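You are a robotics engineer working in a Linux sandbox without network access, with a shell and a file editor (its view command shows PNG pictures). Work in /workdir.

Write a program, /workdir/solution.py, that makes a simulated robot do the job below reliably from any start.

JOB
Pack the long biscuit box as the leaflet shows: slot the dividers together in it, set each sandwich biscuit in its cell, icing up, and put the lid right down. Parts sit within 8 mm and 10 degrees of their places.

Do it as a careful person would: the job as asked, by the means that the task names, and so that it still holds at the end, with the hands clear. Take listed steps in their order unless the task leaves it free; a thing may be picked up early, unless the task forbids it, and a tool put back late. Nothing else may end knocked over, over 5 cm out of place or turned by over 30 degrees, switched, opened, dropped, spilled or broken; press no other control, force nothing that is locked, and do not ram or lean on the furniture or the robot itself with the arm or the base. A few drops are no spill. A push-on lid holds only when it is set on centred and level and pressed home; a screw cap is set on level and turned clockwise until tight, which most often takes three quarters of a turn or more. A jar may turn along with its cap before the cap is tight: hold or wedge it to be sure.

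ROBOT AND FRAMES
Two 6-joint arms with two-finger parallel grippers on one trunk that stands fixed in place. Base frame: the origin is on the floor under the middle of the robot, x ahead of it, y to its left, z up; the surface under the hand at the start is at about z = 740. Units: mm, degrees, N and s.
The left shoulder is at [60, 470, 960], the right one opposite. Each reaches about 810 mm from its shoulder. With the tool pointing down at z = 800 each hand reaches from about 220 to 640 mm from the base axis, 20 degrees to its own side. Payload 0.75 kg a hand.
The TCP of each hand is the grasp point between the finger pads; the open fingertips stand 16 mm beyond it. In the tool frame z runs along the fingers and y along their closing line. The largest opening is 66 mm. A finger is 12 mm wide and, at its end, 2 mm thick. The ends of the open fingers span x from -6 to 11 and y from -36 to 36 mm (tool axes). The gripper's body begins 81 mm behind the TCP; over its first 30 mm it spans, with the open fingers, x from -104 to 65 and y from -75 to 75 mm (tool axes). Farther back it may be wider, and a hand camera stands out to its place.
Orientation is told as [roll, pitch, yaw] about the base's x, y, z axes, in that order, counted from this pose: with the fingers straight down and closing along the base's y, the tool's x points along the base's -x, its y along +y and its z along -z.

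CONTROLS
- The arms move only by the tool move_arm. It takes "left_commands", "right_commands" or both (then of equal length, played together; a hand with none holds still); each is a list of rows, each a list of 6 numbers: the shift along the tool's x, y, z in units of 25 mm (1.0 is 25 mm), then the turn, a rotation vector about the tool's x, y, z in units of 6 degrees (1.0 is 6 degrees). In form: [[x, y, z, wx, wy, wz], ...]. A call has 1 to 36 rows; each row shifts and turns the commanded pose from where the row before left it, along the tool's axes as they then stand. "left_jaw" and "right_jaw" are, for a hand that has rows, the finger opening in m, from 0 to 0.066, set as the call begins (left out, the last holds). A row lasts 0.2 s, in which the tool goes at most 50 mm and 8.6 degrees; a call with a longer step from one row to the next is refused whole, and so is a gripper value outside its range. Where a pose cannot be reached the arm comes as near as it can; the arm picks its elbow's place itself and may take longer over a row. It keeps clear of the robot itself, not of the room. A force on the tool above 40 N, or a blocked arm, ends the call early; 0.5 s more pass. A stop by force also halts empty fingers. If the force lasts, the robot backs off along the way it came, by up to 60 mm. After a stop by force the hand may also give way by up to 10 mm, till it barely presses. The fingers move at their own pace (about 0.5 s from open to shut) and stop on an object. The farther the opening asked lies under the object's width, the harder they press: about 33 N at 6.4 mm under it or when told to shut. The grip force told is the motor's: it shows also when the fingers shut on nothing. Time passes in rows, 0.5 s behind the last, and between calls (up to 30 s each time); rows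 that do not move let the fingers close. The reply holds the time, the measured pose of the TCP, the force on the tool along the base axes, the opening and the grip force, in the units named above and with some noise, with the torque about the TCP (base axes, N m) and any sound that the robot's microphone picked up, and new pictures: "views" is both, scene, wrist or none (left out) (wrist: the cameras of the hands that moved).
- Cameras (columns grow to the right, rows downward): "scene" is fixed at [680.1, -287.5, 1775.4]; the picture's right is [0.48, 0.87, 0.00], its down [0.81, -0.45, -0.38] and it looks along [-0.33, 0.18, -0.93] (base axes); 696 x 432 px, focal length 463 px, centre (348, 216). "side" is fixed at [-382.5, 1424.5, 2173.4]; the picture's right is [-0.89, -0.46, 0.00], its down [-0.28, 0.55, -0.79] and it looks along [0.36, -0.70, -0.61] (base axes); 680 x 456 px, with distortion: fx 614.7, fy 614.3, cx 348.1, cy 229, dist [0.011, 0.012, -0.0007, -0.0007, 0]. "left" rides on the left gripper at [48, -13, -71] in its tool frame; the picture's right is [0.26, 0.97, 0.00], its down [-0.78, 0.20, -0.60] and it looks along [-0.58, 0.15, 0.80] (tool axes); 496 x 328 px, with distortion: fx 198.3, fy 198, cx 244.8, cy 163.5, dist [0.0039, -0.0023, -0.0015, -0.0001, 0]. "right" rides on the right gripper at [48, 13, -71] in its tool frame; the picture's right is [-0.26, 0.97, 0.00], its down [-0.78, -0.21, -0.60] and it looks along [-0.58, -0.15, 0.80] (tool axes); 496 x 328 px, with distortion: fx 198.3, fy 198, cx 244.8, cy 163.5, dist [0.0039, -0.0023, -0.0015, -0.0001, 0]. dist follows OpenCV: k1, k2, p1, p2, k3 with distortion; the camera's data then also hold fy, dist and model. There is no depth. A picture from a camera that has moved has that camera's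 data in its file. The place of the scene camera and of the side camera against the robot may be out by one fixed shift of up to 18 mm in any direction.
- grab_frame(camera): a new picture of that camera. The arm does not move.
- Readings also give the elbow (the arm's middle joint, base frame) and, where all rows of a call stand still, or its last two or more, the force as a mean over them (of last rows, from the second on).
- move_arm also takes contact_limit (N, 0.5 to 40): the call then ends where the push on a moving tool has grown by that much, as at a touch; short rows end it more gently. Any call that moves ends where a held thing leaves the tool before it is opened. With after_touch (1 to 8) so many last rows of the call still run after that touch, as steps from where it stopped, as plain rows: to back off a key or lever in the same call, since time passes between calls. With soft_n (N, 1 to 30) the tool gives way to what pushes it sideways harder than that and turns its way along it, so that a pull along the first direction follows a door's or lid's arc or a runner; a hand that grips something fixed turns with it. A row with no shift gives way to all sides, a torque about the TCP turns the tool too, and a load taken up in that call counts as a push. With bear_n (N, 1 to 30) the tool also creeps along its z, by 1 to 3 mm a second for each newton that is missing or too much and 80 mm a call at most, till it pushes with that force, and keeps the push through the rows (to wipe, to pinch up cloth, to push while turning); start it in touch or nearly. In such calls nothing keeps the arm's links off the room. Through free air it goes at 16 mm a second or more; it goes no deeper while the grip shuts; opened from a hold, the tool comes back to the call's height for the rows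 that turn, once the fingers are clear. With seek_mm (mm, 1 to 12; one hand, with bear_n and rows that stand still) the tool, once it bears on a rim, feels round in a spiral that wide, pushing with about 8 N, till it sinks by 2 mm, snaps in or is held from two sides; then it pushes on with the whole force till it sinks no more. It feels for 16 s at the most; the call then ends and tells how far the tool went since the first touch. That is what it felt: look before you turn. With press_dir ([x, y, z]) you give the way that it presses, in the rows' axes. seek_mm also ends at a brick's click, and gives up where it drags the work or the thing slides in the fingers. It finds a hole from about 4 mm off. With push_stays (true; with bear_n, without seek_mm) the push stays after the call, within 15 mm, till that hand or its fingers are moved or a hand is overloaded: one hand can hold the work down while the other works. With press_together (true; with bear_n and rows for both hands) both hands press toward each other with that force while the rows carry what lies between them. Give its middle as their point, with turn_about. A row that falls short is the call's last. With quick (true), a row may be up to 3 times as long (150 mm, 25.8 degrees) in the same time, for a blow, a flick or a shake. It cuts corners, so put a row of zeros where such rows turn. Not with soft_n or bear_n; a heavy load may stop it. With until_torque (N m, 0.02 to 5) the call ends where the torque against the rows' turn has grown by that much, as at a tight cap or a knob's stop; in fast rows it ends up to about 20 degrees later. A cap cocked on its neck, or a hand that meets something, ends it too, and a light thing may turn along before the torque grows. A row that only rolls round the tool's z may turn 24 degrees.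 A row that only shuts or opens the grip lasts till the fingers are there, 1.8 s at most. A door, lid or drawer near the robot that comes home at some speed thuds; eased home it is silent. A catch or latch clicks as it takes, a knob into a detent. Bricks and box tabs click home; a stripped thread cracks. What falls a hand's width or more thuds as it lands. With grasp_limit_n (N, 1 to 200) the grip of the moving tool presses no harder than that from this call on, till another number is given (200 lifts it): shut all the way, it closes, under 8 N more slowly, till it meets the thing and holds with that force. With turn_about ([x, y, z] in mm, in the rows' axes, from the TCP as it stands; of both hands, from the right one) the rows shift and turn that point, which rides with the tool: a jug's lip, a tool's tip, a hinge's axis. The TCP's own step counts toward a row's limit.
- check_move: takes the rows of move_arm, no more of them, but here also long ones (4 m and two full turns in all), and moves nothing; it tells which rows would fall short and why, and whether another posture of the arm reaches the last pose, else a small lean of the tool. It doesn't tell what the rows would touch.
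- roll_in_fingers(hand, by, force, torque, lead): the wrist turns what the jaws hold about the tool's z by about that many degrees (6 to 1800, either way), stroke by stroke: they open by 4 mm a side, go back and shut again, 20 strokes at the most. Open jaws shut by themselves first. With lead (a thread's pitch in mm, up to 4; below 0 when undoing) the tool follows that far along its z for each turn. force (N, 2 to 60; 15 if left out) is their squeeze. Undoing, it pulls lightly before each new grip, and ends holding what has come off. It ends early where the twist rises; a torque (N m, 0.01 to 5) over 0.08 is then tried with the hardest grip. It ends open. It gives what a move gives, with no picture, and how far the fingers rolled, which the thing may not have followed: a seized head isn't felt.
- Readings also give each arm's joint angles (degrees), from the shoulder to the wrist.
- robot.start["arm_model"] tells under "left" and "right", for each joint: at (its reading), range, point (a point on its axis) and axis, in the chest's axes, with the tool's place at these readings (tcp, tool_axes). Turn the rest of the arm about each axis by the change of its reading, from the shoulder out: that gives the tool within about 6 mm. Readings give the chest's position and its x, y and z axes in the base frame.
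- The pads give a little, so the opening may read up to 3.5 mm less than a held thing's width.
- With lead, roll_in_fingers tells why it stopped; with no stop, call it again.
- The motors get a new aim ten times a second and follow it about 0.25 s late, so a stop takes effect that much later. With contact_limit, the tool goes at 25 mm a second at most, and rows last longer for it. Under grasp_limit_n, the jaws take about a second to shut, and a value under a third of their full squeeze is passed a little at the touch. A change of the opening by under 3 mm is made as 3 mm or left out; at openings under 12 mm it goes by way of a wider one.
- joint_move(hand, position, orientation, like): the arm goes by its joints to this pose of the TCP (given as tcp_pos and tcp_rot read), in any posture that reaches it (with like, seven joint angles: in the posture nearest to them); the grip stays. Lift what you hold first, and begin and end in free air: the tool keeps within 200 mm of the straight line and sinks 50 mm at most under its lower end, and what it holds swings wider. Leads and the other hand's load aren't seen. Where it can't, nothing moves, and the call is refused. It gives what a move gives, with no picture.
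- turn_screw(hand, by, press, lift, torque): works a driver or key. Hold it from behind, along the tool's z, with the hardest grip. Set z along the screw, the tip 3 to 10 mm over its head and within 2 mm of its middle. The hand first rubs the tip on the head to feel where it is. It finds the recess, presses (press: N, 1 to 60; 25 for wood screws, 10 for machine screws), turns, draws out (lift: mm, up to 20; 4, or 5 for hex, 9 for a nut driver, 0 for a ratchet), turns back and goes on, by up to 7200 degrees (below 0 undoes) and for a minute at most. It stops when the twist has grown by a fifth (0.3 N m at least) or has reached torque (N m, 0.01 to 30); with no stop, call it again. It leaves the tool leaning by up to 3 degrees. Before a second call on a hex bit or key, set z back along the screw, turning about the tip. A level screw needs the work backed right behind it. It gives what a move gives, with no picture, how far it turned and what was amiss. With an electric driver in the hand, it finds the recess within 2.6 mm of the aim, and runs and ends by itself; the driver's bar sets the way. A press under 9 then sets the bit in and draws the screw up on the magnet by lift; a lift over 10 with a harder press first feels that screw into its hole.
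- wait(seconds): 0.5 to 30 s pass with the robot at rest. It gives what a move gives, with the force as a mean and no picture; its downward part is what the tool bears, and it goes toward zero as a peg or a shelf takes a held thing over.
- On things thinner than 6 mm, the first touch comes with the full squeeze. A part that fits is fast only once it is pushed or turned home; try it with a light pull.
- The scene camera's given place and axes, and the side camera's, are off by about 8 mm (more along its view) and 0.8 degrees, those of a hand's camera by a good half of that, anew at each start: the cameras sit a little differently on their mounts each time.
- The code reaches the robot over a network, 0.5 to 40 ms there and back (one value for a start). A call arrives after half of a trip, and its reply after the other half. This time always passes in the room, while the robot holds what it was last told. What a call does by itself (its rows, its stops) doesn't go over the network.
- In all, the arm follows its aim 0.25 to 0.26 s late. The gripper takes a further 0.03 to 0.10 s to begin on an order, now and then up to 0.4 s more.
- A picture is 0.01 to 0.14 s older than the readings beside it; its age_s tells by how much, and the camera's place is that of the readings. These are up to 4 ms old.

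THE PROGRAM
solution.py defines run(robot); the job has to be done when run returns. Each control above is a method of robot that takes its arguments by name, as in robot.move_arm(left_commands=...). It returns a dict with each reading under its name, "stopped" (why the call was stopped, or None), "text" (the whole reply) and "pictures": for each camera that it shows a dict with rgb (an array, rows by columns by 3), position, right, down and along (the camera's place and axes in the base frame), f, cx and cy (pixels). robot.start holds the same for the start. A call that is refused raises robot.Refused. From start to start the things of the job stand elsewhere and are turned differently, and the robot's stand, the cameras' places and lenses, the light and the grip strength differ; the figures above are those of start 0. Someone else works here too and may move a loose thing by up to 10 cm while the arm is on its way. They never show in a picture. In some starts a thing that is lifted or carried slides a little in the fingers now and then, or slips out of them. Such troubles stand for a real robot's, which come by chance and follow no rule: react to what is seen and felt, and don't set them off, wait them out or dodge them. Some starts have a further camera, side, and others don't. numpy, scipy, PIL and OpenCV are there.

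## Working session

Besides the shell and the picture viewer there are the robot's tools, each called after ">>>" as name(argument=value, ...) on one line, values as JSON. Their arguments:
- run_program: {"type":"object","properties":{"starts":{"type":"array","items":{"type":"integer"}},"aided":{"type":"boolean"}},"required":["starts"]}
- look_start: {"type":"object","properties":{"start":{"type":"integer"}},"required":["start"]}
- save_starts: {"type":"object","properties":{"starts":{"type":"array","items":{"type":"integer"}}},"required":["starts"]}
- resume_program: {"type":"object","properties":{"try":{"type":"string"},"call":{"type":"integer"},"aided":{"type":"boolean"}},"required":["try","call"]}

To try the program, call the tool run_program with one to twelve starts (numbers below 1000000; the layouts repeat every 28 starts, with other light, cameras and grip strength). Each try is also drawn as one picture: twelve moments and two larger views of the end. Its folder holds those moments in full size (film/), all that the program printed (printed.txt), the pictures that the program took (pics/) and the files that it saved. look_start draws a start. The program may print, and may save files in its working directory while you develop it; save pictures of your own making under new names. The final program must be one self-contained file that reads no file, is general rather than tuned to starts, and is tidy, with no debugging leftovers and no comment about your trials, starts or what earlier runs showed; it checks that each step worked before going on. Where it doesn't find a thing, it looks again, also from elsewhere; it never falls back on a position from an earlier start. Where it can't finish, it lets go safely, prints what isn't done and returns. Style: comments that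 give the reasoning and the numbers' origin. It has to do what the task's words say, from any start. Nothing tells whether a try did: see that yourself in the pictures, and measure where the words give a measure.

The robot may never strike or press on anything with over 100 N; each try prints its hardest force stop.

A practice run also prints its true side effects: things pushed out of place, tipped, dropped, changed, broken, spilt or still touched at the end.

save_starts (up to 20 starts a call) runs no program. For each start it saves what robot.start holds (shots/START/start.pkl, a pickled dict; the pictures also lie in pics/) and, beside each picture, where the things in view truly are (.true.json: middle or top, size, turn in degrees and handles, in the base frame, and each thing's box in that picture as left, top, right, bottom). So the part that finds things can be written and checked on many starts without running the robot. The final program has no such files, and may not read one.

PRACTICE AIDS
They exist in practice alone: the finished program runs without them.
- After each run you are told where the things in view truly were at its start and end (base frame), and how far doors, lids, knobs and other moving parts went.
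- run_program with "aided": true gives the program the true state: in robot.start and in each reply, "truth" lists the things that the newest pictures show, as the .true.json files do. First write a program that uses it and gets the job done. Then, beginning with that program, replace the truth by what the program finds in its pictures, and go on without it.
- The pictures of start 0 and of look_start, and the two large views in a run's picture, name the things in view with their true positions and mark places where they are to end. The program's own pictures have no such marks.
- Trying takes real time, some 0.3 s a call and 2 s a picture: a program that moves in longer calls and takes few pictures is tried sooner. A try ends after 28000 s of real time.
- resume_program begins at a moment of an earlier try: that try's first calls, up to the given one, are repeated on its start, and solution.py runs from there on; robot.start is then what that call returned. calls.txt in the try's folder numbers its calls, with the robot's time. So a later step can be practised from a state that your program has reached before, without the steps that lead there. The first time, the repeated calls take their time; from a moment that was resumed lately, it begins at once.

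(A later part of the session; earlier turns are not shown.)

```bash
cd /workdir && cat src/80_job.py src/90_run.py
```

```text
# ---------------------------------------------------------------------------------------------
# Checking what has been packed.
# ---------------------------------------------------------------------------------------------

# How far a part may be from its seat: sideways, in height, tilted and turned. These lie inside the
# job's 8 mm and 10 degrees by what a picture may err. The lid may have pushed the box along.
LIMITS = {LONG: (4, 3.5, 1.8, 2), SHORT: (5, 4, 5, 7.5), LID: (25, 4, 2, 8),
          HEART: (7.5, 5, 8, 9), FLOWER: (7.5, 5, 8, 9), ROUND: (7.5, 5, 8, 16)}


def faults(kind, seat, found):
    error = inv(seat) @ found
    return np.abs([norm(error[:2, 3]), error[2, 3], tilt_of(error), yaw_of(error)]) > LIMITS[kind]


def examine(table, hand, part):
    """Where a packed part lies in the box; None if it doesn't show. The hand's last picture serves
    first. A fault is believed only when a second view shows one too."""
    seen = []
    for yaw in (None, 0, 50, -50):
        if yaw is None or (table.overlook(hand, part.T[:3, 3], 200, yaw) and (part.kind is LID or table.see(hand, table.box))):
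            found = table.measure(hand, part)
            if found is not None:
                seen.append(found)
                if len(seen) == 2 or not faults(part.kind, part.seat, found).any():
                    break
    return seen[-1] if seen else None


def glance(table, hand, box=True):
    """Looks down past the opened fingers."""
    hand.set_jaw(OPEN)
    hand.look()
    if box and not table.see(hand, table.box):
        table.see_box(hand)


def confirm(table, hand, part):
    """Makes sure that a part sits in its seat. One that doesn't counts as loose again."""
    found = examine(table, hand, part)
    # A swivelled divider narrows the cells beside it, which matters till they are filled.
    swivel = 4.5 if any(kind in BISCUITS and apart(seat, part.seat) < PITCH for kind, seat in undone(table)) else 7.5
    for _ in range(2 if part.kind is SHORT else 0):
        if found is not None and not faults(SHORT, part.seat, found)[:3].any() and abs(yaw_of(found)) > swivel:
            square_up(table, part.seat)
            found = examine(table, table.right, part)
    if found is None:
        table.forget(part)
        raise Trouble(f"the {part.kind.name} doesn't show in its place")
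    if faults(part.kind, part.seat, found).any():
        part.T, part.seat, part.level_doubt = table.box.T @ found, None, 2.0
        raise Trouble(f"the {part.kind.name} doesn't sit right")
    if part.kind is SHORT:
        part.T = table.box.T @ part.seat @ turn("z", yaw_of(found))


# ---------------------------------------------------------------------------------------------
# The dividers.
# ---------------------------------------------------------------------------------------------

# The pads square up a card between them, so it can only slide and turn in its own plane.
CARD_PLAY = (3, 0.4, 3, 0.5, 2, 0.5)
CARD_OPENING = 20.0
ASKEW = 23.0
# Up to this cost of a grip, the arm keeps some 25 mm of its reach in hand for steering a card.
EASY = 3.4
CARD_GRIPS = {LONG: [((lean / 15) ** 2, pinch(0, -100, CARD_HEIGHT - 8, 90, lean)) for lean in (0, 10, 20, 30)],
              SHORT: [((lean / 20) ** 2, pinch(-22 + lean / 6, 0, CARD_HEIGHT - 7, 0, lean)) for lean in range(0, 46, 5)]}


def draw_box(table, goal):
    """Slides the box to another pose, by the long divider in it."""
    hand = table.right
    _, grip = easiest(hand, CARD_GRIPS[LONG], table.box.T)
    table.approach(hand, table.box, shift(z=FLOOR) @ grip, CARD_OPENING)
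    hand.shut()
    table.carry(hand, goal @ inv(table.box.T) @ hand.T, pace=3, touching=True)
    hand.relax()
    hand.set_jaw(CARD_OPENING)
    table.rise(hand)
    table.see_box(hand)


def fetch_card(table, kind, seat):
    """The dividers stand on the mat to the right of the box, the short ones behind the long one."""
    hand = table.right
    cards = table.find(hand, kind, MAT, table.box.T[:2, 3] + (-30 if kind is LONG else 100, -330), 4)

    def plan(box):
        """The easiest grip, with the box at this pose. A divider is the same from either end."""
        goal = box @ seat
        return cheapest((*easiest(hand, CARD_GRIPS[kind], T, goal, goal @ turn("z", ASKEW * (kind is SHORT))), card, T)
                        for card in cards for T in (card.T, card.T @ turn("z", 180)))

    if kind is SHORT and plan(table.box.T)[0] > EASY:
        # The slot lies out of easy reach, so the box is drawn and swung just far enough toward the
        # shoulder: its middle by 38 mm at the most, which still counts as in its place.
        way = (SHOULDER[hand.side] - table.box.T[:3, 3]) * (1, 1, 0)
        goals = [pose(20 * part * way / norm(way)) @ table.box.T @ about((0, -100, 0), turn("z", 12 * part))
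                 for part in (0.5, 0.75, 1)]
        draw_box(table, next((goal for goal in goals if plan(goal)[0] < EASY - 1.2), goals[-1]))
    cost, grip, card, card.T = plan(table.box.T)
    if not np.isfinite(cost):
        raise Trouble(f"no grip reaches both the {kind.name} and its place")
    table.take(hand, card, grip, CARD_OPENING, (0.3, 4.0))


def insert_long(table, hand, seat):
    """The long divider has 1 mm of play all round, less than the arm's error over its length. So
    it is held near its right end, where the camera sees it, and its left end is dipped in first
    and slid into the corner, which then guides it."""
    def slanted(x, y, z, yaw, dip):
        return shift(x, y, z) @ about((0, -128, 0), turn("z", yaw) @ turn("x", -dip))

    # The fingers hide the far end, so against the box a picture tells little about the slant.
    play = np.multiply(CARD_PLAY, (1, 1, 1, 1, 0.1, 1))
    table.offer(hand, slanted(0, -8, RIM + 16, -1.5, 0), CARD_PLAY)
    table.put(hand, slanted(0, -8, RIM + 18, -1.5, 2), slanted(0, -8, RIM + 4, -1.5, 4.2), pace=4)
    table.put(hand, slanted(-1, -4, RIM + 4, 0, 4.2), slanted(-1, 1, RIM + 4, 0, 4.2), pace=2, touching=True)
    table.inspect(hand, play, sunk=True)
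    table.put(hand, slanted(-1, 1.2, RIM + 7, -0.2, 4.2), slanted(-1, 1.2, RIM - 7, -0.2, 3), pace=2, touching=True)
    table.inspect(hand, play, sunk=True)
    # Drawn back, the far end is free of the wall, where its friction would have a long lever.
    table.put(hand, slanted(0, -1.5, RIM - 10, 0, 3), shift(0, -1, -1) @ seat, pace=3, touching=True)
    if apply(inv(table.box.T) @ hand.held.T, (0, -100, 0))[2] > FLOOR + 4:
        raise Trouble("the long divider doesn't go down")
    return CARD_OPENING


def insert_short(table, hand, seat):
    """A short divider goes past the rim askew, which gives its ends 4 mm of room, and is then
    turned square, so that the walls centre it over the funnel of the long divider's slot."""
    y = seat[1, 3]
    table.offer(hand, flat(0, y, RIM + 14, ASKEW), CARD_PLAY)
    table.put(hand, flat(0, y, RIM + 3, ASKEW), pace=4)
    table.steady(hand, flat(0, y, RIM + 3, ASKEW), 1.5)
    table.put(hand, flat(0, y, RIM - 6, ASKEW), pace=3, touching=True)
    for _ in range(3):
        table.put(hand, flat(0, y, RIM - 8, 0), pace=10, touching=True)
        table.inspect(hand, CARD_PLAY, sunk=True)
        # The two slots meet 12 mm over the seat. The card sticks on the funnel, unless it is waggled.
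        table.put(hand, shift(z=15) @ seat, pace=2.5, touching=True)
        table.steady(hand, shift(z=15) @ seat, 1.2)
        table.put(hand, *(shift(0, aside, z) @ seat for aside, z in ((0, 11), (-2, 9), (2, 7), (-2, 5), (0, 3))),
                  pace=1.5, touching=True)
        if (inv(table.box.T @ seat) @ hand.held.T)[2, 3] < 7:
            table.put(hand, shift(z=-2) @ seat, pace=2.5, touching=True)
            return CARD_OPENING
    raise Trouble("the short divider doesn't go into its slot")


def square_up(table, seat):
    """A short divider can swivel in its slot. A pinch on its top edge, above the biscuits, sets it square."""
    hand = table.right
    _, grip = easiest(hand, CARD_GRIPS[SHORT], table.box.T @ seat)
    # Near the cells' corners the biscuits leave room for the fingertips.
    x, _, z = apply(grip, WEDGE[:4]).T
    table.approach(hand, table.box, shift(-14 - x.mean(), 0, CARD_HEIGHT - 4 - z.min()) @ seat @ grip, 17.0)
    hand.shut()
    hand.set_jaw(14.0)
    table.rise(hand)
    glance(table, hand)


# ---------------------------------------------------------------------------------------------
# The biscuits.
# ---------------------------------------------------------------------------------------------

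# Where the pads find two faces opposite each other: x, y and the tool's yaw.
HOLDS = {HEART: [(x, y, yaw + half) for half in (0, 180) for x, y, yaw in ((6.6, 0, 0), (2, -3.8, 44), (2, 3.8, -44))],
         FLOWER: [(0, 0, yaw) for yaw in range(30, 360, 60)],
         ROUND: [(0, 0, yaw) for yaw in range(0, 360, 15)]}
# Well under the 7 N that dent baked goods, as the fingers pass their limit at the touch.
GENTLE = 2.5
BISCUIT_PLAY = (3, 2, 2, 2, 3, 5)


def fall(kind, grip, place):
    """How far the opened fingers have to stay above their grip on a biscuit at this pose in the
    box, so that each clears the walls of the cell that it dips into by 1.2 mm."""
    edges = np.vstack([WEDGE[:4] + part * (WEDGE[4:] - WEDGE[:4]) for part in np.linspace(0, 0.7, 35)])
    height = 0.0
    for side in (1, -1):
        points = apply(place @ grip, on_finger(edges, side, breadth(kind, grip) + 3))
        x, y, _ = points[:4].mean(axis=0)
        middle = np.copysign(PITCH / 2, x), PITCH * np.clip(np.round(y / PITCH), -2, 2)
        top = np.where((np.abs(points[:, :2]) > (50, 126)).any(axis=1), RIM, FLOOR + CARD_HEIGHT)
        height = np.max(top - points[:, 2], where=(np.abs(points[:, :2] - middle) > 23.8).any(axis=1), initial=height)
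    return height


def biscuit_grips(kind, *places):
    """Grips on a biscuit, the dearer the less deep they get at these poses in the box. Leaning by
    over 35 degrees there, the hand's camera would hit the rim."""
    options = []
    for (x, y, yaw), lean in itertools.product(HOLDS[kind], range(0, 36 if places else 50, 7)):
        grip = pinch(x, y, BISCUIT_HEIGHT - 4, yaw, lean)
        options.append(((lean / 20) ** 2 + sum((fall(kind, grip, place) / 7) ** 2 for place in places), grip))
    return options


def in_box(table, thing):
    """A list of the thing's pose in the box, which is empty if it lies elsewhere."""
    return [inv(table.box.T) @ thing.T] if over(table.box, thing.T) else []


def take_biscuit(table, hand, biscuit, grip):
    width = breadth(biscuit.kind, grip)
    opening = width + 17
    for place in in_box(table, biscuit):
        # In a cell the fingers have just room, and only near the top.
        grip, opening = shift(z=min(fall(biscuit.kind, grip, place), 4)) @ grip, width + 4
    # A biscuit is soft, and gives by up to 8 mm.
    table.take(hand, biscuit, grip, opening, (width - 13, width + 4), GENTLE)


def take_stock(table):
    """Finds the biscuits on the tray to the left. They stand alike, so the hearts tell how all face."""
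    hearts = table.find(table.left, HEART, TRAY, SPOTS["left"][0], 4)
    table.front = np.median([yaw_of(heart.T) for heart in hearts])
    for yaw in (None, 0, 55, -55):
        wanted = {kind: sum(k is kind for k, _ in PLAN) - len(table.loose(kind)) for kind in BISCUITS}
        middle = np.mean([thing.T[:2, 3] for kind in BISCUITS for thing in table.loose(kind)], axis=0)
        if any(wanted.values()) and (yaw is None or table.overlook(table.left, (*middle, TABLE), 270, yaw)):
            for kind, most in wanted.items():
                table.spot(table.left, kind, TRAY, middle, most)
    # From afar, the flutes of a round biscuit are too fine to tell its turn.
    for biscuit in table.loose(ROUND):
        biscuit.T = flat(*biscuit.T[:3, 3], table.front)


def hand_over(table, biscuit, taker, options, goal):
    """Where no arm reaches both the biscuit and its cell, the other one sets it down half way."""
    giver = table.left if taker is table.right else table.right
    if table.spots is None:
        table.spots = table.clearing()
    spots = []
    for x, y, room in table.spots:
        S = shift(x, y, TABLE)
        # 40 mm are room for the open fingers beside a wall.
        if not any(over(thing, S, 40) if thing.kind in (BOX, LID) else apart(thing.T, S) < 62
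                   for thing in table.things if thing is not biscuit and thing.seat is None):
            far = max(norm(S[:2, 3] - shoulder[:2]) for shoulder in SHOULDER.values())
            spots.append(((max(32 - room, 0) / 4) ** 2 + (max(far - 530, 0) / 30) ** 2 + (max(265 - x, 0) / 12) ** 2, S))
    gives = biscuit_grips(biscuit.kind, *in_box(table, biscuit))
    gives, takes = ([option for option in grips if np.isfinite(hand.strain(T @ option[1]))] or grips
                    for hand, grips, T in ((giver, gives, biscuit.T), (taker, options, goal)))
    plans = [(np.inf, None, None)]
    for tried, (cost, spot) in enumerate(sorted(spots, key=lambda spot: spot[0])[:45:3]):
        if tried >= 3 and np.isfinite(cheapest(plans)[0]):
            break
        for rest in (spot @ turn("z", yaw) for yaw in range(-180, 180, 30)):
            giving, grip = easiest(giver, gives, biscuit.T, rest)
            plans.append((cost + giving + easiest(taker, takes, rest, goal)[0], grip, rest))
    _, grip, rest = cheapest(plans)
    if grip is None:
        table.spots = None
        raise Trouble("there is no room on the table to hand a biscuit over")
    take_biscuit(table, giver, biscuit, grip)
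    table.set_down(giver, rest, BISCUIT_PLAY)


def fetch_biscuit(table, kind, cell):
    if table.front is None:
        take_stock(table)
    loose = table.find(table.left, kind, TRAY, SPOTS["left"][0])
    # One that has gone astray in the box comes first, alone.
    loose = [thing for thing in loose if in_box(table, thing)][:1] or loose
    options, goal = biscuit_grips(kind, cell, *in_box(table, loose[0])), table.box.T @ cell
    plans = [(*easiest(hand, options, thing.T, goal), hand, thing) for hand in table.hands for thing in loose]
    # Other things being equal, the biscuits that the right arm can reach are kept for its cells.
    cost, grip, hand, biscuit = min(plans, key=lambda plan: plan[0] - plan[3].T[1, 3] / 300)
    if cost > (1e3 if in_box(table, biscuit) else 7):
        options = biscuit_grips(kind, cell)
        hand = min(table.hands, key=lambda hand: easiest(hand, options, goal)[0])
        biscuit = max(loose, key=lambda thing: apart(thing.T, pose(SHOULDER[hand.side])))
        hand_over(table, biscuit, hand, options, goal)
        _, grip = easiest(hand, options, biscuit.T, goal)
    take_biscuit(table, hand, biscuit, grip)


def insert_biscuit(table, hand, cell):
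    kind, above = hand.held.kind, shift(z=RIM) @ table.nudge @ cell
    table.offer(hand, shift(z=10) @ above, BISCUIT_PLAY)
    table.put(hand, above, pace=3)
    table.steady(hand, above, 1.2)
    grip, low = hand.grip, shift(z=fall(kind, inv(hand.grip), cell) + 0.5 - RIM) @ above
    table.put(hand, low, pace=4, touching=True)
    found, hand.grip = table.inspect(hand, BISCUIT_PLAY, box=False), grip
    if faults(kind, low, found)[1:3].any():
        # It has swivelled in the fingers, away from the wall. Set down, it stands level again.
        table.nudge = pose(np.r_[found[:2, 2], 0] * 3 / max(norm(found[:2, 2]), 0.15))
        table.set_down(hand, shift(z=2) @ hand.source)
        raise Trouble(f"the {kind.name} has caught on a wall")
    table.nudge = np.eye(4)
    return breadth(kind, inv(grip)) + 3


# ---------------------------------------------------------------------------------------------
# The lid.
# ---------------------------------------------------------------------------------------------

LID_PLAY = (4, 2, 3, 1.5, 3, 2)
# The bow is 46 mm long and 30 wide. It is best held by its ends, else by two of its corners.
LID_GRIPS = [(cost + (lean / 25) ** 2, pinch(0, 0, LID_HEIGHT + 7 + lean / 15, yaw, lean))
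             for yaw, cost in ((0, 0), (33, 2), (-33, 2)) for lean in range(0, 49, 4)]
# The opening beforehand, the widths between which the fingers have to stop, and their force.
BOW_GRIP = OPEN, (38, 60), 25.0


def fetch_lid(table, kind, seat):
    if not table.loose(LID) and LID not in table.lost:
        # A last look at everything, before it is covered.
        table.see_box(table.right)
        for part in table.packed():
            confirm(table, table.right, part)
    lid = table.find(table.right, LID, TABLE, table.box.T[:2, 3] + (150, 0))[0]

    def plan(*places):
        return cheapest((*easiest(hand, LID_GRIPS, lid.T, table.box.T @ place), hand, table.box.T @ place)
                        for hand in table.hands for place in places)

    if plan(seat)[0] > 4 and not in_box(table, lid):
        # A grip that reaches so far is a poor one for fitting the lid: it is laid across the box first.
        _, grip, hand, rest = plan(*(flat(0, 0, RIM, yaw) for yaw in (-55, -40, -25, 25, 40, 55)))
        table.take(hand, lid, grip, *BOW_GRIP)
        table.set_down(hand, rest, LID_PLAY)
    _, grip, hand, _ = plan(seat)
    table.take(hand, lid, grip, *BOW_GRIP)


def insert_lid(table, hand, seat):
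    """The lid has 1.5 mm of play, so one corner is hooked over the box's corner first and drawn
    against it; the rest then comes down square."""
    def hooked(out, z, slant):
        return shift(-out, -out, z) @ about((-57, -135, 0), turn("x", 1.7 * slant) @ turn("y", -4 * slant))

    table.offer(hand, hooked(5, RIM + 12, 0), LID_PLAY)
    table.put(hand, hooked(5, RIM + 12, 1), hooked(5, RIM + 2, 1), pace=3)
    table.inspect(hand, LID_PLAY)
    table.put(hand, hooked(5, RIM + 5, 1), hooked(5, RIM - 6, 1), pace=2.5, touching=True)
    table.put(hand, hooked(-2.5, RIM - 6, 1), pace=2, touching=True)
    table.put(hand, hooked(-1.5, RIM - 8, 0), pace=2, touching=True)
    # Aimed 6 mm too deep, the soft arm presses it home with some 6 N.
    table.put(hand, shift(z=-6) @ seat, pace=2, touching=True)
    if faults(LID, seat, table.inspect(hand, LID_PLAY, box=False))[1:3].any():
        raise Trouble("the lid doesn't go down")
    return OPEN


# ---------------------------------------------------------------------------------------------
# The job.
# ---------------------------------------------------------------------------------------------

# The leaflet's steps, as parts and their seats in the box: the long divider, the short ones, the
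# back row of biscuits and the front row, each from the left, and the lid.
ROWS = {26: (HEART, FLOWER, ROUND, HEART, FLOWER), -26: (FLOWER, HEART, ROUND, FLOWER, HEART)}
# The long divider's bent ends take 3 mm off two of the corner cells, which shifts their middles.
TABS = {(26, 4): 1.5, (-26, 0): -1.5}
PLAN = ([(LONG, shift(z=FLOOR))] + [(SHORT, shift(0, (1.5 - i) * PITCH, FLOOR)) for i in range(4)]
        + [(kind, shift(x, (2 - i) * PITCH + TABS.get((x, i), 0), FLOOR))
           for x, row in ROWS.items() for i, kind in enumerate(row)]
        + [(LID, shift(z=RIM + 2 - LID_HEIGHT))])
WAYS = {LONG: (fetch_card, insert_long), SHORT: (fetch_card, insert_short), LID: (fetch_lid, insert_lid),
        **{kind: (fetch_biscuit, insert_biscuit) for kind in BISCUITS}}


def undone(table):
    return [(kind, seat) for kind, seat in PLAN if not any(part.seat is seat for part in table.packed())]


def pack(table, kind, seat):
    """One step of the leaflet. After a failed attempt the part may still be in a hand."""
    fetch, insert = WAYS[kind]
    if not table.holder():
        fetch(table, kind, seat)
    hand = table.holder()
    part = hand.held
    opening = insert(table, hand, seat)
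    part.seat, part.level_doubt = seat, 0.5
    table.let_go(hand, opening, table.box.T @ seat)
    glance(table, hand, box=kind is not LID)
    # The fingers may have swivelled a short divider beside a biscuit's cell.
    beside = [card for card in table.packed() if kind in BISCUITS and card.kind is SHORT and apart(card.seat, seat) < PITCH]
    for checked in [part] + beside:
        confirm(table, hand, checked)


def put_back(table):
    """Sets what a hand holds down where it came from."""
    hand = table.holder()
    if hand:
        table.set_down(hand, hand.source, BISCUIT_PLAY)


def run(robot):
    table = Table(robot)
    troubles = in_a_row = 0
    while undone(table) and in_a_row < 6 and troubles < 20:
        try:
            # After two failures a new grip may help, but a divider wouldn't stand up again.
            if in_a_row in (2, 4) and undone(table)[0][0] not in CARD_GRIPS:
                put_back(table)
            if table.box is None:
                table.get_bearings()
            pack(table, *undone(table)[0])
            in_a_row = 0
        except (Trouble, robot.Refused) as trouble:
            print(f"Trouble: {trouble}.")
            troubles, in_a_row = troubles + 1, in_a_row + 1
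    for finish in (put_back, lambda table: table.park(table.right), lambda table: table.park(table.left)):
        try:
            finish(table)
        except (Trouble, robot.Refused) as trouble:
            print(f"Trouble: {trouble}.")
    left_out = ", ".join(kind.name for kind, _ in undone(table))
    print(f"Not done. Still to be packed: {left_out}." if left_out else "The box is packed and its lid is down.")
```

```bash
cd /workdir && cat tools/x_grip3.py; head -c 1500 runs/065_start118/grips.txt; grep -h -i "broken\|dent" runs/065_*/printed.txt | head -20; ls runs/065_start118
```

```text
def run(robot):
    out=open('grips.txt','w');seed=int(robot.start['left_tcp_pos'][0]*10)%4
    table=Table(robot);table.get_bearings();take_stock(table);hand=table.left
    things=[t for k in BISCUITS for t in table.loose(k)]
    P=np.array([t.T[:2,3] for t in things])@turn('z',table.front)[:2,:2];P=np.round((P-(P[:,0].max()-198,P[:,1].min()))/66).astype(int)
    IDX={(0,0):9,(0,1):5,(0,2):1,(1,0):0,(1,1):8,(1,2):3,(2,0):4,(2,2):6,(3,0):7,(3,1):2}
    SLOT={0:0,3:1,6:2,9:3,1:0,4:1,5:2,8:3,2:0,7:2};say={}
    for b,p in zip(things,P):
        try:
            i=IDX[tuple(p)];M='ABCD'[(SLOT[i]+seed)%4]
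            c,grip=easiest(hand,[o for o in biscuit_grips(b.kind) if b.kind is not HEART or breadth(HEART,o[1])<36],b.T)
            w=breadth(b.kind,grip);table.approach(hand,b,grip,w+17);s=[];w-=1.2*(b.kind is ROUND)
            for rep in range(12):
                hand.set_jaw(0,grasp_limit_n=dict(A=2.5,B=3.6,C=4.8,D=1.0)[M]);a=[hand.opening,bool(hand.reply['stopped'])];q=[];o=[]
                hand.wait(1.0)
                for _ in range(3): hand.wait(.5);q.append(hand.squeeze);o.append(hand.opening)
                s.append(a+[o,q]);hand.set_jaw(w+17,grasp_limit_n=200)
            say[i]=M
            print(repr((M,i,b.kind.name[0],round(float(w),1),s)),file=out,flush=True);table.rise(hand)
        except (Trouble,KeyError) as t: pass
    table.park(hand);print(' '.join(f'{i}{say[i]}' for i in sorted(say)))
('C', 0, 'h', 34.5, [[29.3, False, [29.3, 29.3, 29.3], [3.6, 4.4, 4.5]], [30.7, False, [30.5, 30.5, 30.5], [2.6, 2.7, 2.6]], [31.7, False, [31.2, 31.2, 31.2], [2.8, 2.8, 2.1]], [29.0, False, [28.8, 28.8, 28.8], [4.5, 4.5, 4.4]], [31.0, False, [30.5, 30.5, 30.5], [2.6, 3.0, 2.8]], [29.0, False, [28.8, 28.8, 28.8], [4.1, 4.0, 4.4]], [28.6, False, [27.1, 27.1, 27.1], [5.0, 4.5, 4.5]], [27.8, False, [27.6, 27.6, 27.6], [4.4, 4.5, 4.4]], [28.1, False, [28.1, 28.1, 28.1], [3.4, 3.7, 3.2]], [27.6, False, [27.6, 27.6, 27.6], [4.2, 4.1, 4.6]], [27.8, False, [28.1, 28.1, 28.1], [4.3, 4.2, 3.8]], [30.5, False, [27.1, 27.1, 27.1], [4.9, 5.3, 5.0]]])
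('D', 3, 'h', 34.5, [[31.0, False, [30.2, 30.2, 30.2], [3.3, 3.5, 3.1]], [33.6, False, [33.6, 33.6, 33.6], [0.8, 0.9, 0.9]], [31.0, False, [30.5, 30.5, 30.5], [3.5, 3.4, 3.5]], [32.2, False, [29.3, 29.5, 29.5], [3.7, 3.8, 3.1]], [32.9, False, [32.9, 32.9, 32.9], [0.9, 0.8, 1.3]], [29.8, False, [29.8, 29.8, 29.8], [3.6, 3.4, 3.7]], [33.1, False, [33.1, 33.1, 33.1], [0.7, 1.0, 1.2]], [33.4, False, [33.4, 33.4, 33.4], [0.6, 0.6, 1.2]], [33.6, False, [33.6, 33.6, 33.6], [1.0, 0.7, 0.3]], [33.1, False, [33.1, 33.1, 33.1], [0.7, 1.1, 1.0]], [33.4, False, [33.4, 33.4, 33.4], [1.2, 0.5, 0.9]], [33.6, False, [33.6, 33.6, 33.6], [0.5, 0.0, 0.5]]])
('A', 6, 'h', 34.5, [[30.2, False, [30.2, 30.0, 30.0], [3.5, 3.5, 2.9]], [29.8, False, [29.8, 29.8, 29.8], [3.6, 3.0, 3.5]], [31.2, False, [31.2, 31.2, 31.2], [1.7, 2.4, 2.4]], [30.2, False, [28.8, 28.8, 28.8calls.txt
film
film.png
grips.txt
pics
printed.txt
solution.py
```

```bash
cd /workdir && cat > tools/an_grip3.py <<'E'
import glob,ast,numpy as np,collections
D=collections.defaultdict(list)
for f in sorted(glob.glob('runs/065_*/grips.txt')):
    for l in open(f):
        M,i,k,w,s=ast.literal_eval(l)
        comp=[w-min(x[2]+[x[0]]) for x in s]; q=[np.mean(x[3]) for x in s]
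        print(f[9:-10],M,i,k,w,' '.join(f'{c:4.1f}/{qq:3.1f}' for c,qq in zip(comp,q)), sum(x[1] for x in s))
        D[M,k]+=list(zip(comp,q))
for key in sorted(D):
    a=np.array(D[key]);print(key,len(a),'comp',np.percentile(a[:,0],[5,50,95,100]).round(1),'sq',np.percentile(a[:,1],[5,25,50,75,95,100]).round(1))
E
python3 tools/an_grip3.py | sort -k2,2 -k4,4 | cut -c1-150
```

```text
('A', 'f') 72 comp [2.9 5.3 7.1 7.4] sq [1.7 3.3 4.  4.3 5.  5.1]
('B', 'f') 72 comp [3.  5.2 6.8 6.9] sq [1.5 3.  3.8 4.2 4.7 5. ]
('C', 'f') 72 comp [3.5 4.8 6.8 7.5] sq [2.4 3.2 3.5 4.4 5.1 5.7]
('D', 'f') 72 comp [1.  3.1 6.1 6.4] sq [0.6 0.9 1.5 3.3 3.7 3.9]
('A', 'h') 72 comp [2.6 5.4 8.2 9. ] sq [1.5 2.6 3.7 4.3 4.7 5.1]
('B', 'h') 72 comp [2.9 5.4 7.9 8.3] sq [2.  2.8 3.8 4.3 4.7 4.9]
('C', 'h') 72 comp [3.9 5.2 7.2 7.5] sq [2.6 3.2 4.2 4.7 5.1 5.5]
('D', 'h') 72 comp [0.7 2.7 5.3 6.2] sq [0.6 1.  2.4 3.3 3.8 4. ]
('A', 'r') 24 comp [ 4.8  6.6  9.8 10. ] sq [2.8 3.6 4.1 4.5 4.7 4.9]
('B', 'r') 48 comp [3.3 5.2 7.2 8.4] sq [1.9 3.  4.  4.4 4.9 6. ]
('C', 'r') 24 comp [5.6 6.6 8.2 8.5] sq [3.  3.6 4.2 4.6 5.  5.2]
('D', 'r') 48 comp [1.1 2.9 5.5 5.9] sq [0.6 0.9 1.7 3.2 3.7 3.9]
start118 A 5 f 34.5  5.5/4.3  2.3/1.3  4.7/3.3  5.0/3.5  5.5/3.7  7.1/4.7  4.0/1.7  6.4/3.7  6.9/4.4  7.1/4.0  6.7/3.6  4.3/1.7 0
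start123 A 4 f 34.5  5.3/4.1  5.3/3.8  5.3/3.7  4.9/3.4  6.7/4.6  6.4/4.5  6.4/4.1  6.4/3.9  6.7/4.8  5.3/2.9  7.1/5.0  6.7/4.1 0
start134 A 8 f 34.5  2.5/1.9  4.7/4.1  4.4/3.4  5.1/4.6  2.8/1.9  5.1/4.1  5.1/4.5  5.7/5.1  5.7/4.0  5.4/4.3  5.1/4.1  5.4/4.5 0
start135 A 8 f 34.5  2.9/2.4  4.5/4.2  3.7/3.2  3.7/3.6  4.4/3.8  4.5/4.3  3.2/2.6  4.4/4.2  4.4/4.1  2.0/2.0  4.8/4.3  4.8/4.4 0
start211 A 4 f 34.5  3.0/2.1  4.6/3.4  5.5/4.3  6.0/3.6  5.3/2.7  3.7/1.7  6.4/3.7  5.5/3.0  7.1/4.6  6.9/4.1  6.9/3.6  7.4/4.4 0
start92 A 5 f 34.5  4.7/3.3  6.2/5.1  7.1/5.0  5.4/3.1  5.8/3.4  6.9/4.6  3.9/1.5  4.7/1.8  4.9/2.2  6.9/5.0  7.1/4.7  6.9/4.0 0
start118 A 6 h 34.5  4.5/3.3  4.7/3.4  3.3/2.2  5.7/4.2  5.5/3.8  6.2/3.8  2.3/1.0  5.9/3.9  6.9/4.6  5.7/2.9  5.7/3.0  6.9/4.5 0
start123 A 3 h 34.5  3.1/2.4  5.6/4.5  5.6/4.2  5.3/3.7  6.0/4.5  5.6/4.2  6.0/4.3  6.0/4.9  6.7/4.8  7.1/4.3  6.4/3.8  5.6/3.4 0
start134 A 9 h 34.5  3.1/2.8  4.4/3.8  4.7/4.1  5.4/4.3  6.0/4.7  5.4/3.7  4.1/2.8  5.4/4.1  5.7/4.5  3.1/1.6  5.4/4.0  3.8/2.0 0
start135 A 9 h 34.5  4.7/4.2  3.2/2.4  1.8/1.4  5.3/4.6  4.7/3.8  4.5/3.5  2.7/1.8  5.4/5.1  5.1/4.3  3.7/2.4  6.0/4.7  4.1/2.6 0
start211 A 3 h 34.5  4.4/3.3  3.2/2.3  2.8/1.8  1.8/1.4  4.6/3.4  5.3/3.6  5.1/3.7  2.8/1.5  3.2/1.6  5.3/3.6  2.5/1.3  5.1/3.3 0
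start92 A 6 h 34.5  6.8/4.2  6.2/3.4  7.7/4.7  7.3/3.7  5.2/1.5  8.3/4.4  8.5/3.7  8.1/4.2  8.9/4.5  9.0/4.5  6.6/1.5  6.6/1.7 0
start118 A 7 r 36.6  5.6/4.2  4.7/2.9  5.4/3.8  6.6/4.7  6.4/4.1  6.6/4.1  5.6/2.8  5.9/3.2  6.4/3.7  7.8/4.9  7.1/3.5  7.8/4.5 0
start92 A 7 r 36.6  4.7/2.8  6.2/4.1  6.4/3.9  6.6/4.6  8.1/4.6  9.2/4.4  9.8/4.5  9.4/4.0  9.2/4.0 10.0/4.6  6.8/1.3  9.8/4.5 0
start118 B 8 f 34.5  5.7/4.0  5.7/3.6  5.7/3.9  5.2/3.3  6.7/4.4  6.9/3.9  6.2/3.4  6.9/4.1  4.3/1.6  5.9/3.3  5.7/2.8  5.2/2.1 0
start123 B 5 f 34.5  6.0/4.3  5.3/3.3  6.0/3.4  3.4/1.7  6.7/3.8  6.4/4.1  3.8/1.9  6.7/4.8  6.0/3.7  3.8/1.5  5.3/3.0  4.2/1.7 0
start134 B 1 f 34.5  4.1/3.4  4.7/3.9  5.1/4.1  5.1/4.0  5.7/4.6  5.1/4.1  5.7/4.8  6.0/5.0  3.5/2.2  5.4/3.8  6.0/4.4  6.3/4.7 0
start135 B 1 f 34.5  2.9/2.6  5.3/4.7  3.0/2.4  4.8/3.7  5.3/4.5  4.5/3.1  2.3/1.5  3.9/3.1  5.0/4.1  4.4/3.9  4.1/3.3  4.4/3.2 0
start211 B 5 f 34.5  4.8/3.7  5.1/4.1  4.8/4.2  4.8/3.9  4.4/2.9  5.1/4.2  4.8/4.2  3.0/1.4  2.8/1.8  5.3/4.3  3.9/3.1  3.7/2.5 0
start92 B 8 f 34.5  5.4/4.1  6.2/4.1  6.2/4.6  3.9/2.0  6.4/3.7  6.4/3.9  6.8/4.7  6.9/4.6  3.9/1.5  6.6/4.2  6.8/4.2  5.2/2.6 0
start118 B 9 h 34.5  6.2/4.3  7.4/4.4  4.0/1.9  4.7/2.0  5.5/2.3  5.2/2.8  5.5/2.7  7.4/4.3  6.2/3.0  6.7/3.3  7.4/4.1  6.4/3.1 0
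start123 B 6 h 34.5  6.0/4.3  6.0/3.8  6.4/4.2  6.4/4.2  5.3/2.5  6.4/4.6  6.7/3.7  3.8/1.4  4.5/2.2  4.9/2.4  5.3/3.0  6.7/4.0 0
start134 B 0 h 34.5  5.7/4.1  5.1/4.0  5.4/4.4  5.4/4.4  5.7/4.6  5.4/4.1  5.1/4.2  3.5/2.4  6.0/4.2  5.1/3.6  6.0/4.7  4.1/2.3 0
start135 B 0 h 34.5  4.1/3.8  4.1/3.9  4.7/4.0  3.7/3.3  4.7/4.4  5.3/4.9  3.7/3.2  4.5/3.5  5.6/4.7  5.1/4.8  5.0/4.7  5.3/4.4 0
start211 B 6 h 34.5  3.9/3.3  2.8/2.0  5.3/4.3  2.8/1.8  4.8/3.8  5.5/4.9  3.0/2.1  4.6/3.5  3.9/2.7  2.8/2.0  4.6/3.9  5.7/4.7 0
start92 B 9 h 34.5  2.8/2.1  5.8/3.6  6.9/4.6  7.5/4.1  8.3/4.4  8.1/3.8  6.2/2.1  7.7/3.7  7.1/2.8  8.1/4.2  8.1/4.1  6.4/2.1 0
start123 B 7 r 36.6  5.9/4.0  3.7/2.1  5.5/4.0  5.9/4.6  4.4/2.7  5.9/4.3  6.3/4.8  6.3/4.4  5.9/4.7  7.0/6.0  6.6/4.9  6.3/4.0 0
start134 B 2 r 36.6  4.3/3.1  6.2/4.3  7.2/4.3  4.3/2.1  7.2/4.8  5.9/2.9  5.9/3.2  7.2/4.8  7.2/4.3  8.4/4.8  5.2/1.9  7.2/4.1 0
start135 B 2 r 36.6  5.6/4.8  5.1/4.8  5.3/4.4  4.5/3.6  5.0/4.5  3.3/2.6  5.0/4.3  3.3/2.4  5.7/5.1  5.3/4.3  4.7/3.4  2.6/1.9 0
start211 B 7 r 35.8  4.5/3.0  4.5/2.9  4.1/2.3  5.0/3.9  5.2/3.8  5.0/4.0  5.0/3.8  4.1/2.6  2.9/1.5  5.0/4.1  4.7/3.7  4.7/3.4 0
start118 C 1 f 34.5  3.5/2.1  3.8/2.7  6.2/4.6  5.0/3.2  4.0/2.2  4.3/2.6  6.4/4.3  5.7/4.2  4.5/2.7  6.2/4.8  5.9/4.2  6.2/4.4 0
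start123 C 8 f 34.5  4.9/3.3  4.5/3.7  4.5/3.2  3.4/2.4  5.6/4.5  3.8/2.6  5.3/3.8  5.6/4.5  4.9/3.4  5.3/3.9  3.8/2.2  5.3/3.7 0
start134 C 4 f 34.5  3.8/2.7  4.1/3.3  5.4/4.5  4.7/4.4  3.1/2.4  4.1/2.9  3.8/3.2  3.5/3.1  5.1/4.4  4.1/3.6  4.7/4.4  5.4/5.1 0
start135 C 4 f 34.5  5.0/5.1  5.3/4.4  5.1/4.6  5.0/5.1  5.0/4.5  5.1/5.3  4.7/4.0  4.4/4.0  3.5/3.2  5.0/4.4  5.3/5.7  4.2/3.4 0
start211 C 8 f 34.5  4.4/3.3  4.4/3.4  4.1/3.1  4.4/3.2  4.1/3.1  4.1/3.2  4.4/3.3  4.4/3.4  4.1/3.5  3.9/2.8  4.1/3.4  4.4/3.1 0
start92 C 1 f 34.5  4.5/3.4  5.8/4.3  6.2/4.3  6.8/4.8  6.4/4.2  5.6/3.5  6.8/4.4  7.5/5.0  6.2/2.8  6.9/3.8  7.3/4.9  6.4/3.2 0
start118 C 0 h 34.5  5.2/4.2  4.0/2.6  3.3/2.6  5.7/4.5  4.0/2.8  5.7/4.2  7.4/4.7  6.9/4.4  6.4/3.4  6.9/4.3  6.7/4.1  7.4/5.1 0
start123 C 9 h 34.5  6.0/4.6  6.0/4.6  6.0/4.2  6.4/4.3  6.0/4.1  7.5/4.8  6.7/4.3  6.7/4.6  7.1/5.0  7.5/4.5  5.6/2.6  5.3/2.6 0
start134 C 3 h 34.5  4.1/3.7  3.8/3.2  4.4/4.2  5.1/4.5  5.1/4.4  4.4/4.1  4.1/3.2  5.1/4.5  5.1/4.9  5.1/4.7  4.1/2.9  6.0/5.0 0
start135 C 3 h 34.5  6.0/5.2  3.5/3.1  3.7/3.2  5.0/5.0  5.1/4.4  4.1/3.8  5.0/4.8  5.3/4.4  5.3/5.3  5.3/5.1  5.3/5.5  5.3/5.3 0
start211 C 9 h 34.5  4.6/3.8  3.9/3.0  4.1/3.0  4.6/3.7  3.9/3.1  4.1/3.0  4.1/3.1  3.9/3.2  4.1/3.6  4.1/3.0  4.1/3.0  4.4/3.3 0
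start92 C 0 h 34.5  6.0/4.9  6.2/5.1  6.6/4.4  6.0/4.8  5.8/4.3  4.9/2.9  6.6/4.9  6.4/4.2  5.1/2.8  4.5/2.2  6.8/4.7  6.8/4.8 0
start118 C 2 r 35.8  5.8/5.2  7.2/5.1  6.5/4.4  6.3/3.8  6.8/4.7  6.5/4.1  6.5/4.3  6.8/4.6  6.8/4.7  5.6/3.1  5.8/3.5  7.0/4.7 0
start92 C 2 r 36.6  4.1/2.6  6.6/4.2  7.0/4.2  6.2/3.0  6.4/3.2  5.8/3.1  6.6/3.8  6.6/3.6  7.5/4.4  8.5/4.6  7.9/3.8  8.3/4.1 0
start118 D 4 f 34.5  4.7/3.7  4.5/3.3  0.9/1.1  5.0/3.2  4.7/3.3  4.5/3.0  5.2/3.4  5.7/3.5  5.2/3.0  1.6/1.0  1.4/0.8  5.7/3.6 0
start123 D 1 f 34.5  4.9/3.7  1.6/0.6  1.2/0.8  5.3/3.7  1.6/1.0  1.2/0.3  6.4/3.8  3.8/1.7  6.4/3.4  3.1/1.4  1.9/0.5  5.3/2.6 0
start134 D 5 f 34.5  5.7/3.3  1.9/1.0  1.9/0.8  3.1/0.5  6.0/3.9  2.2/0.8  5.4/3.5  1.9/0.9  1.9/0.7  5.7/3.7  2.2/0.9  1.9/0.6 0
start135 D 5 f 34.5  5.0/3.7  0.7/1.0  5.0/3.3  1.5/1.0  1.4/0.5  2.0/1.1  4.1/3.1  1.6/1.0  1.4/1.1  2.0/1.5  1.6/1.0  1.4/0.8 0
start211 D 1 f 34.5  1.1/1.0  3.9/2.9  2.1/1.4  0.7/0.7  3.2/2.3  3.7/2.3  2.1/1.4  0.7/1.0  2.1/1.5  4.4/3.0  3.4/2.7  4.6/3.1 0
start92 D 4 f 34.5  5.1/3.7  1.6/0.7  5.1/3.3  1.6/1.3  1.4/0.6  1.3/0.6  4.3/2.6  5.2/3.1  4.5/2.7  1.3/0.8  6.4/3.5  6.2/3.8 0
start118 D 3 h 34.5  4.3/3.3  0.9/0.9  4.0/3.5  5.2/3.5  1.6/1.0  4.7/3.6  1.4/1.0  1.1/0.8  0.9/0.7  1.4/0.9  1.1/0.9  0.9/0.3 0
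start123 D 0 h 34.5  1.2/1.4  0.8/0.8  0.5/0.8  1.2/1.1  0.8/1.1  2.3/1.7  4.5/3.3  1.2/1.0  4.9/4.0  5.3/3.4  1.6/0.8  4.2/2.6 0
start134 D 6 h 34.5  0.9/1.1  4.1/2.6  0.9/1.4  0.6/0.6  4.4/2.9  6.0/3.4  5.4/3.6  5.1/3.8  5.1/3.4  4.4/3.1  5.1/3.6  1.5/0.5 0
start135 D 6 h 34.5  2.3/1.9  3.5/3.0  3.9/3.8  4.4/3.2  1.4/1.5  4.1/3.8  3.2/2.6  2.4/1.9  1.1/0.9  1.4/1.5  4.1/3.8  2.4/2.2 0
start211 D 0 h 34.5  0.5/0.6  3.9/3.3  2.3/1.6  4.4/2.8  4.1/3.4  4.4/3.1  0.9/1.0  4.4/3.2  3.7/2.5  3.0/2.5  3.9/2.7  0.5/1.1 0
start92 D 3 h 34.5  5.1/3.5  4.9/3.2  6.2/3.7  1.1/0.8  5.8/2.8  0.9/0.8  1.6/1.0  4.9/3.4  1.4/0.8  1.3/0.4  4.7/2.8  1.3/1.0 0
start123 D 2 r 35.8  0.7/0.7  2.9/2.1  1.4/1.1  4.7/3.8  1.4/1.1  2.9/1.8  1.4/0.9  2.9/1.6  1.4/1.1  2.9/1.7  1.4/0.8  2.9/1.8 0
start134 D 7 r 36.6  4.3/3.2  5.2/3.6  2.0/1.3  5.2/3.7  4.6/2.7  1.4/0.7  2.0/1.1  1.7/0.8  1.4/0.6  5.9/3.6  5.9/3.9  5.2/3.1 0
start135 D 7 r 36.6  0.5/0.7  1.1/0.9  1.7/1.1  1.2/1.0  4.7/3.5  5.0/3.5  1.4/0.7  5.3/3.7  1.4/0.9  5.1/3.6  1.4/1.1  4.1/2.8 0
start211 D 2 r 36.6  5.1/2.6  4.6/3.1  1.2/0.5  5.5/3.2  5.3/3.6  4.6/2.5  5.5/3.5  1.9/0.7  1.6/1.1  1.4/0.6  5.1/3.3  1.9/1.0 0
```

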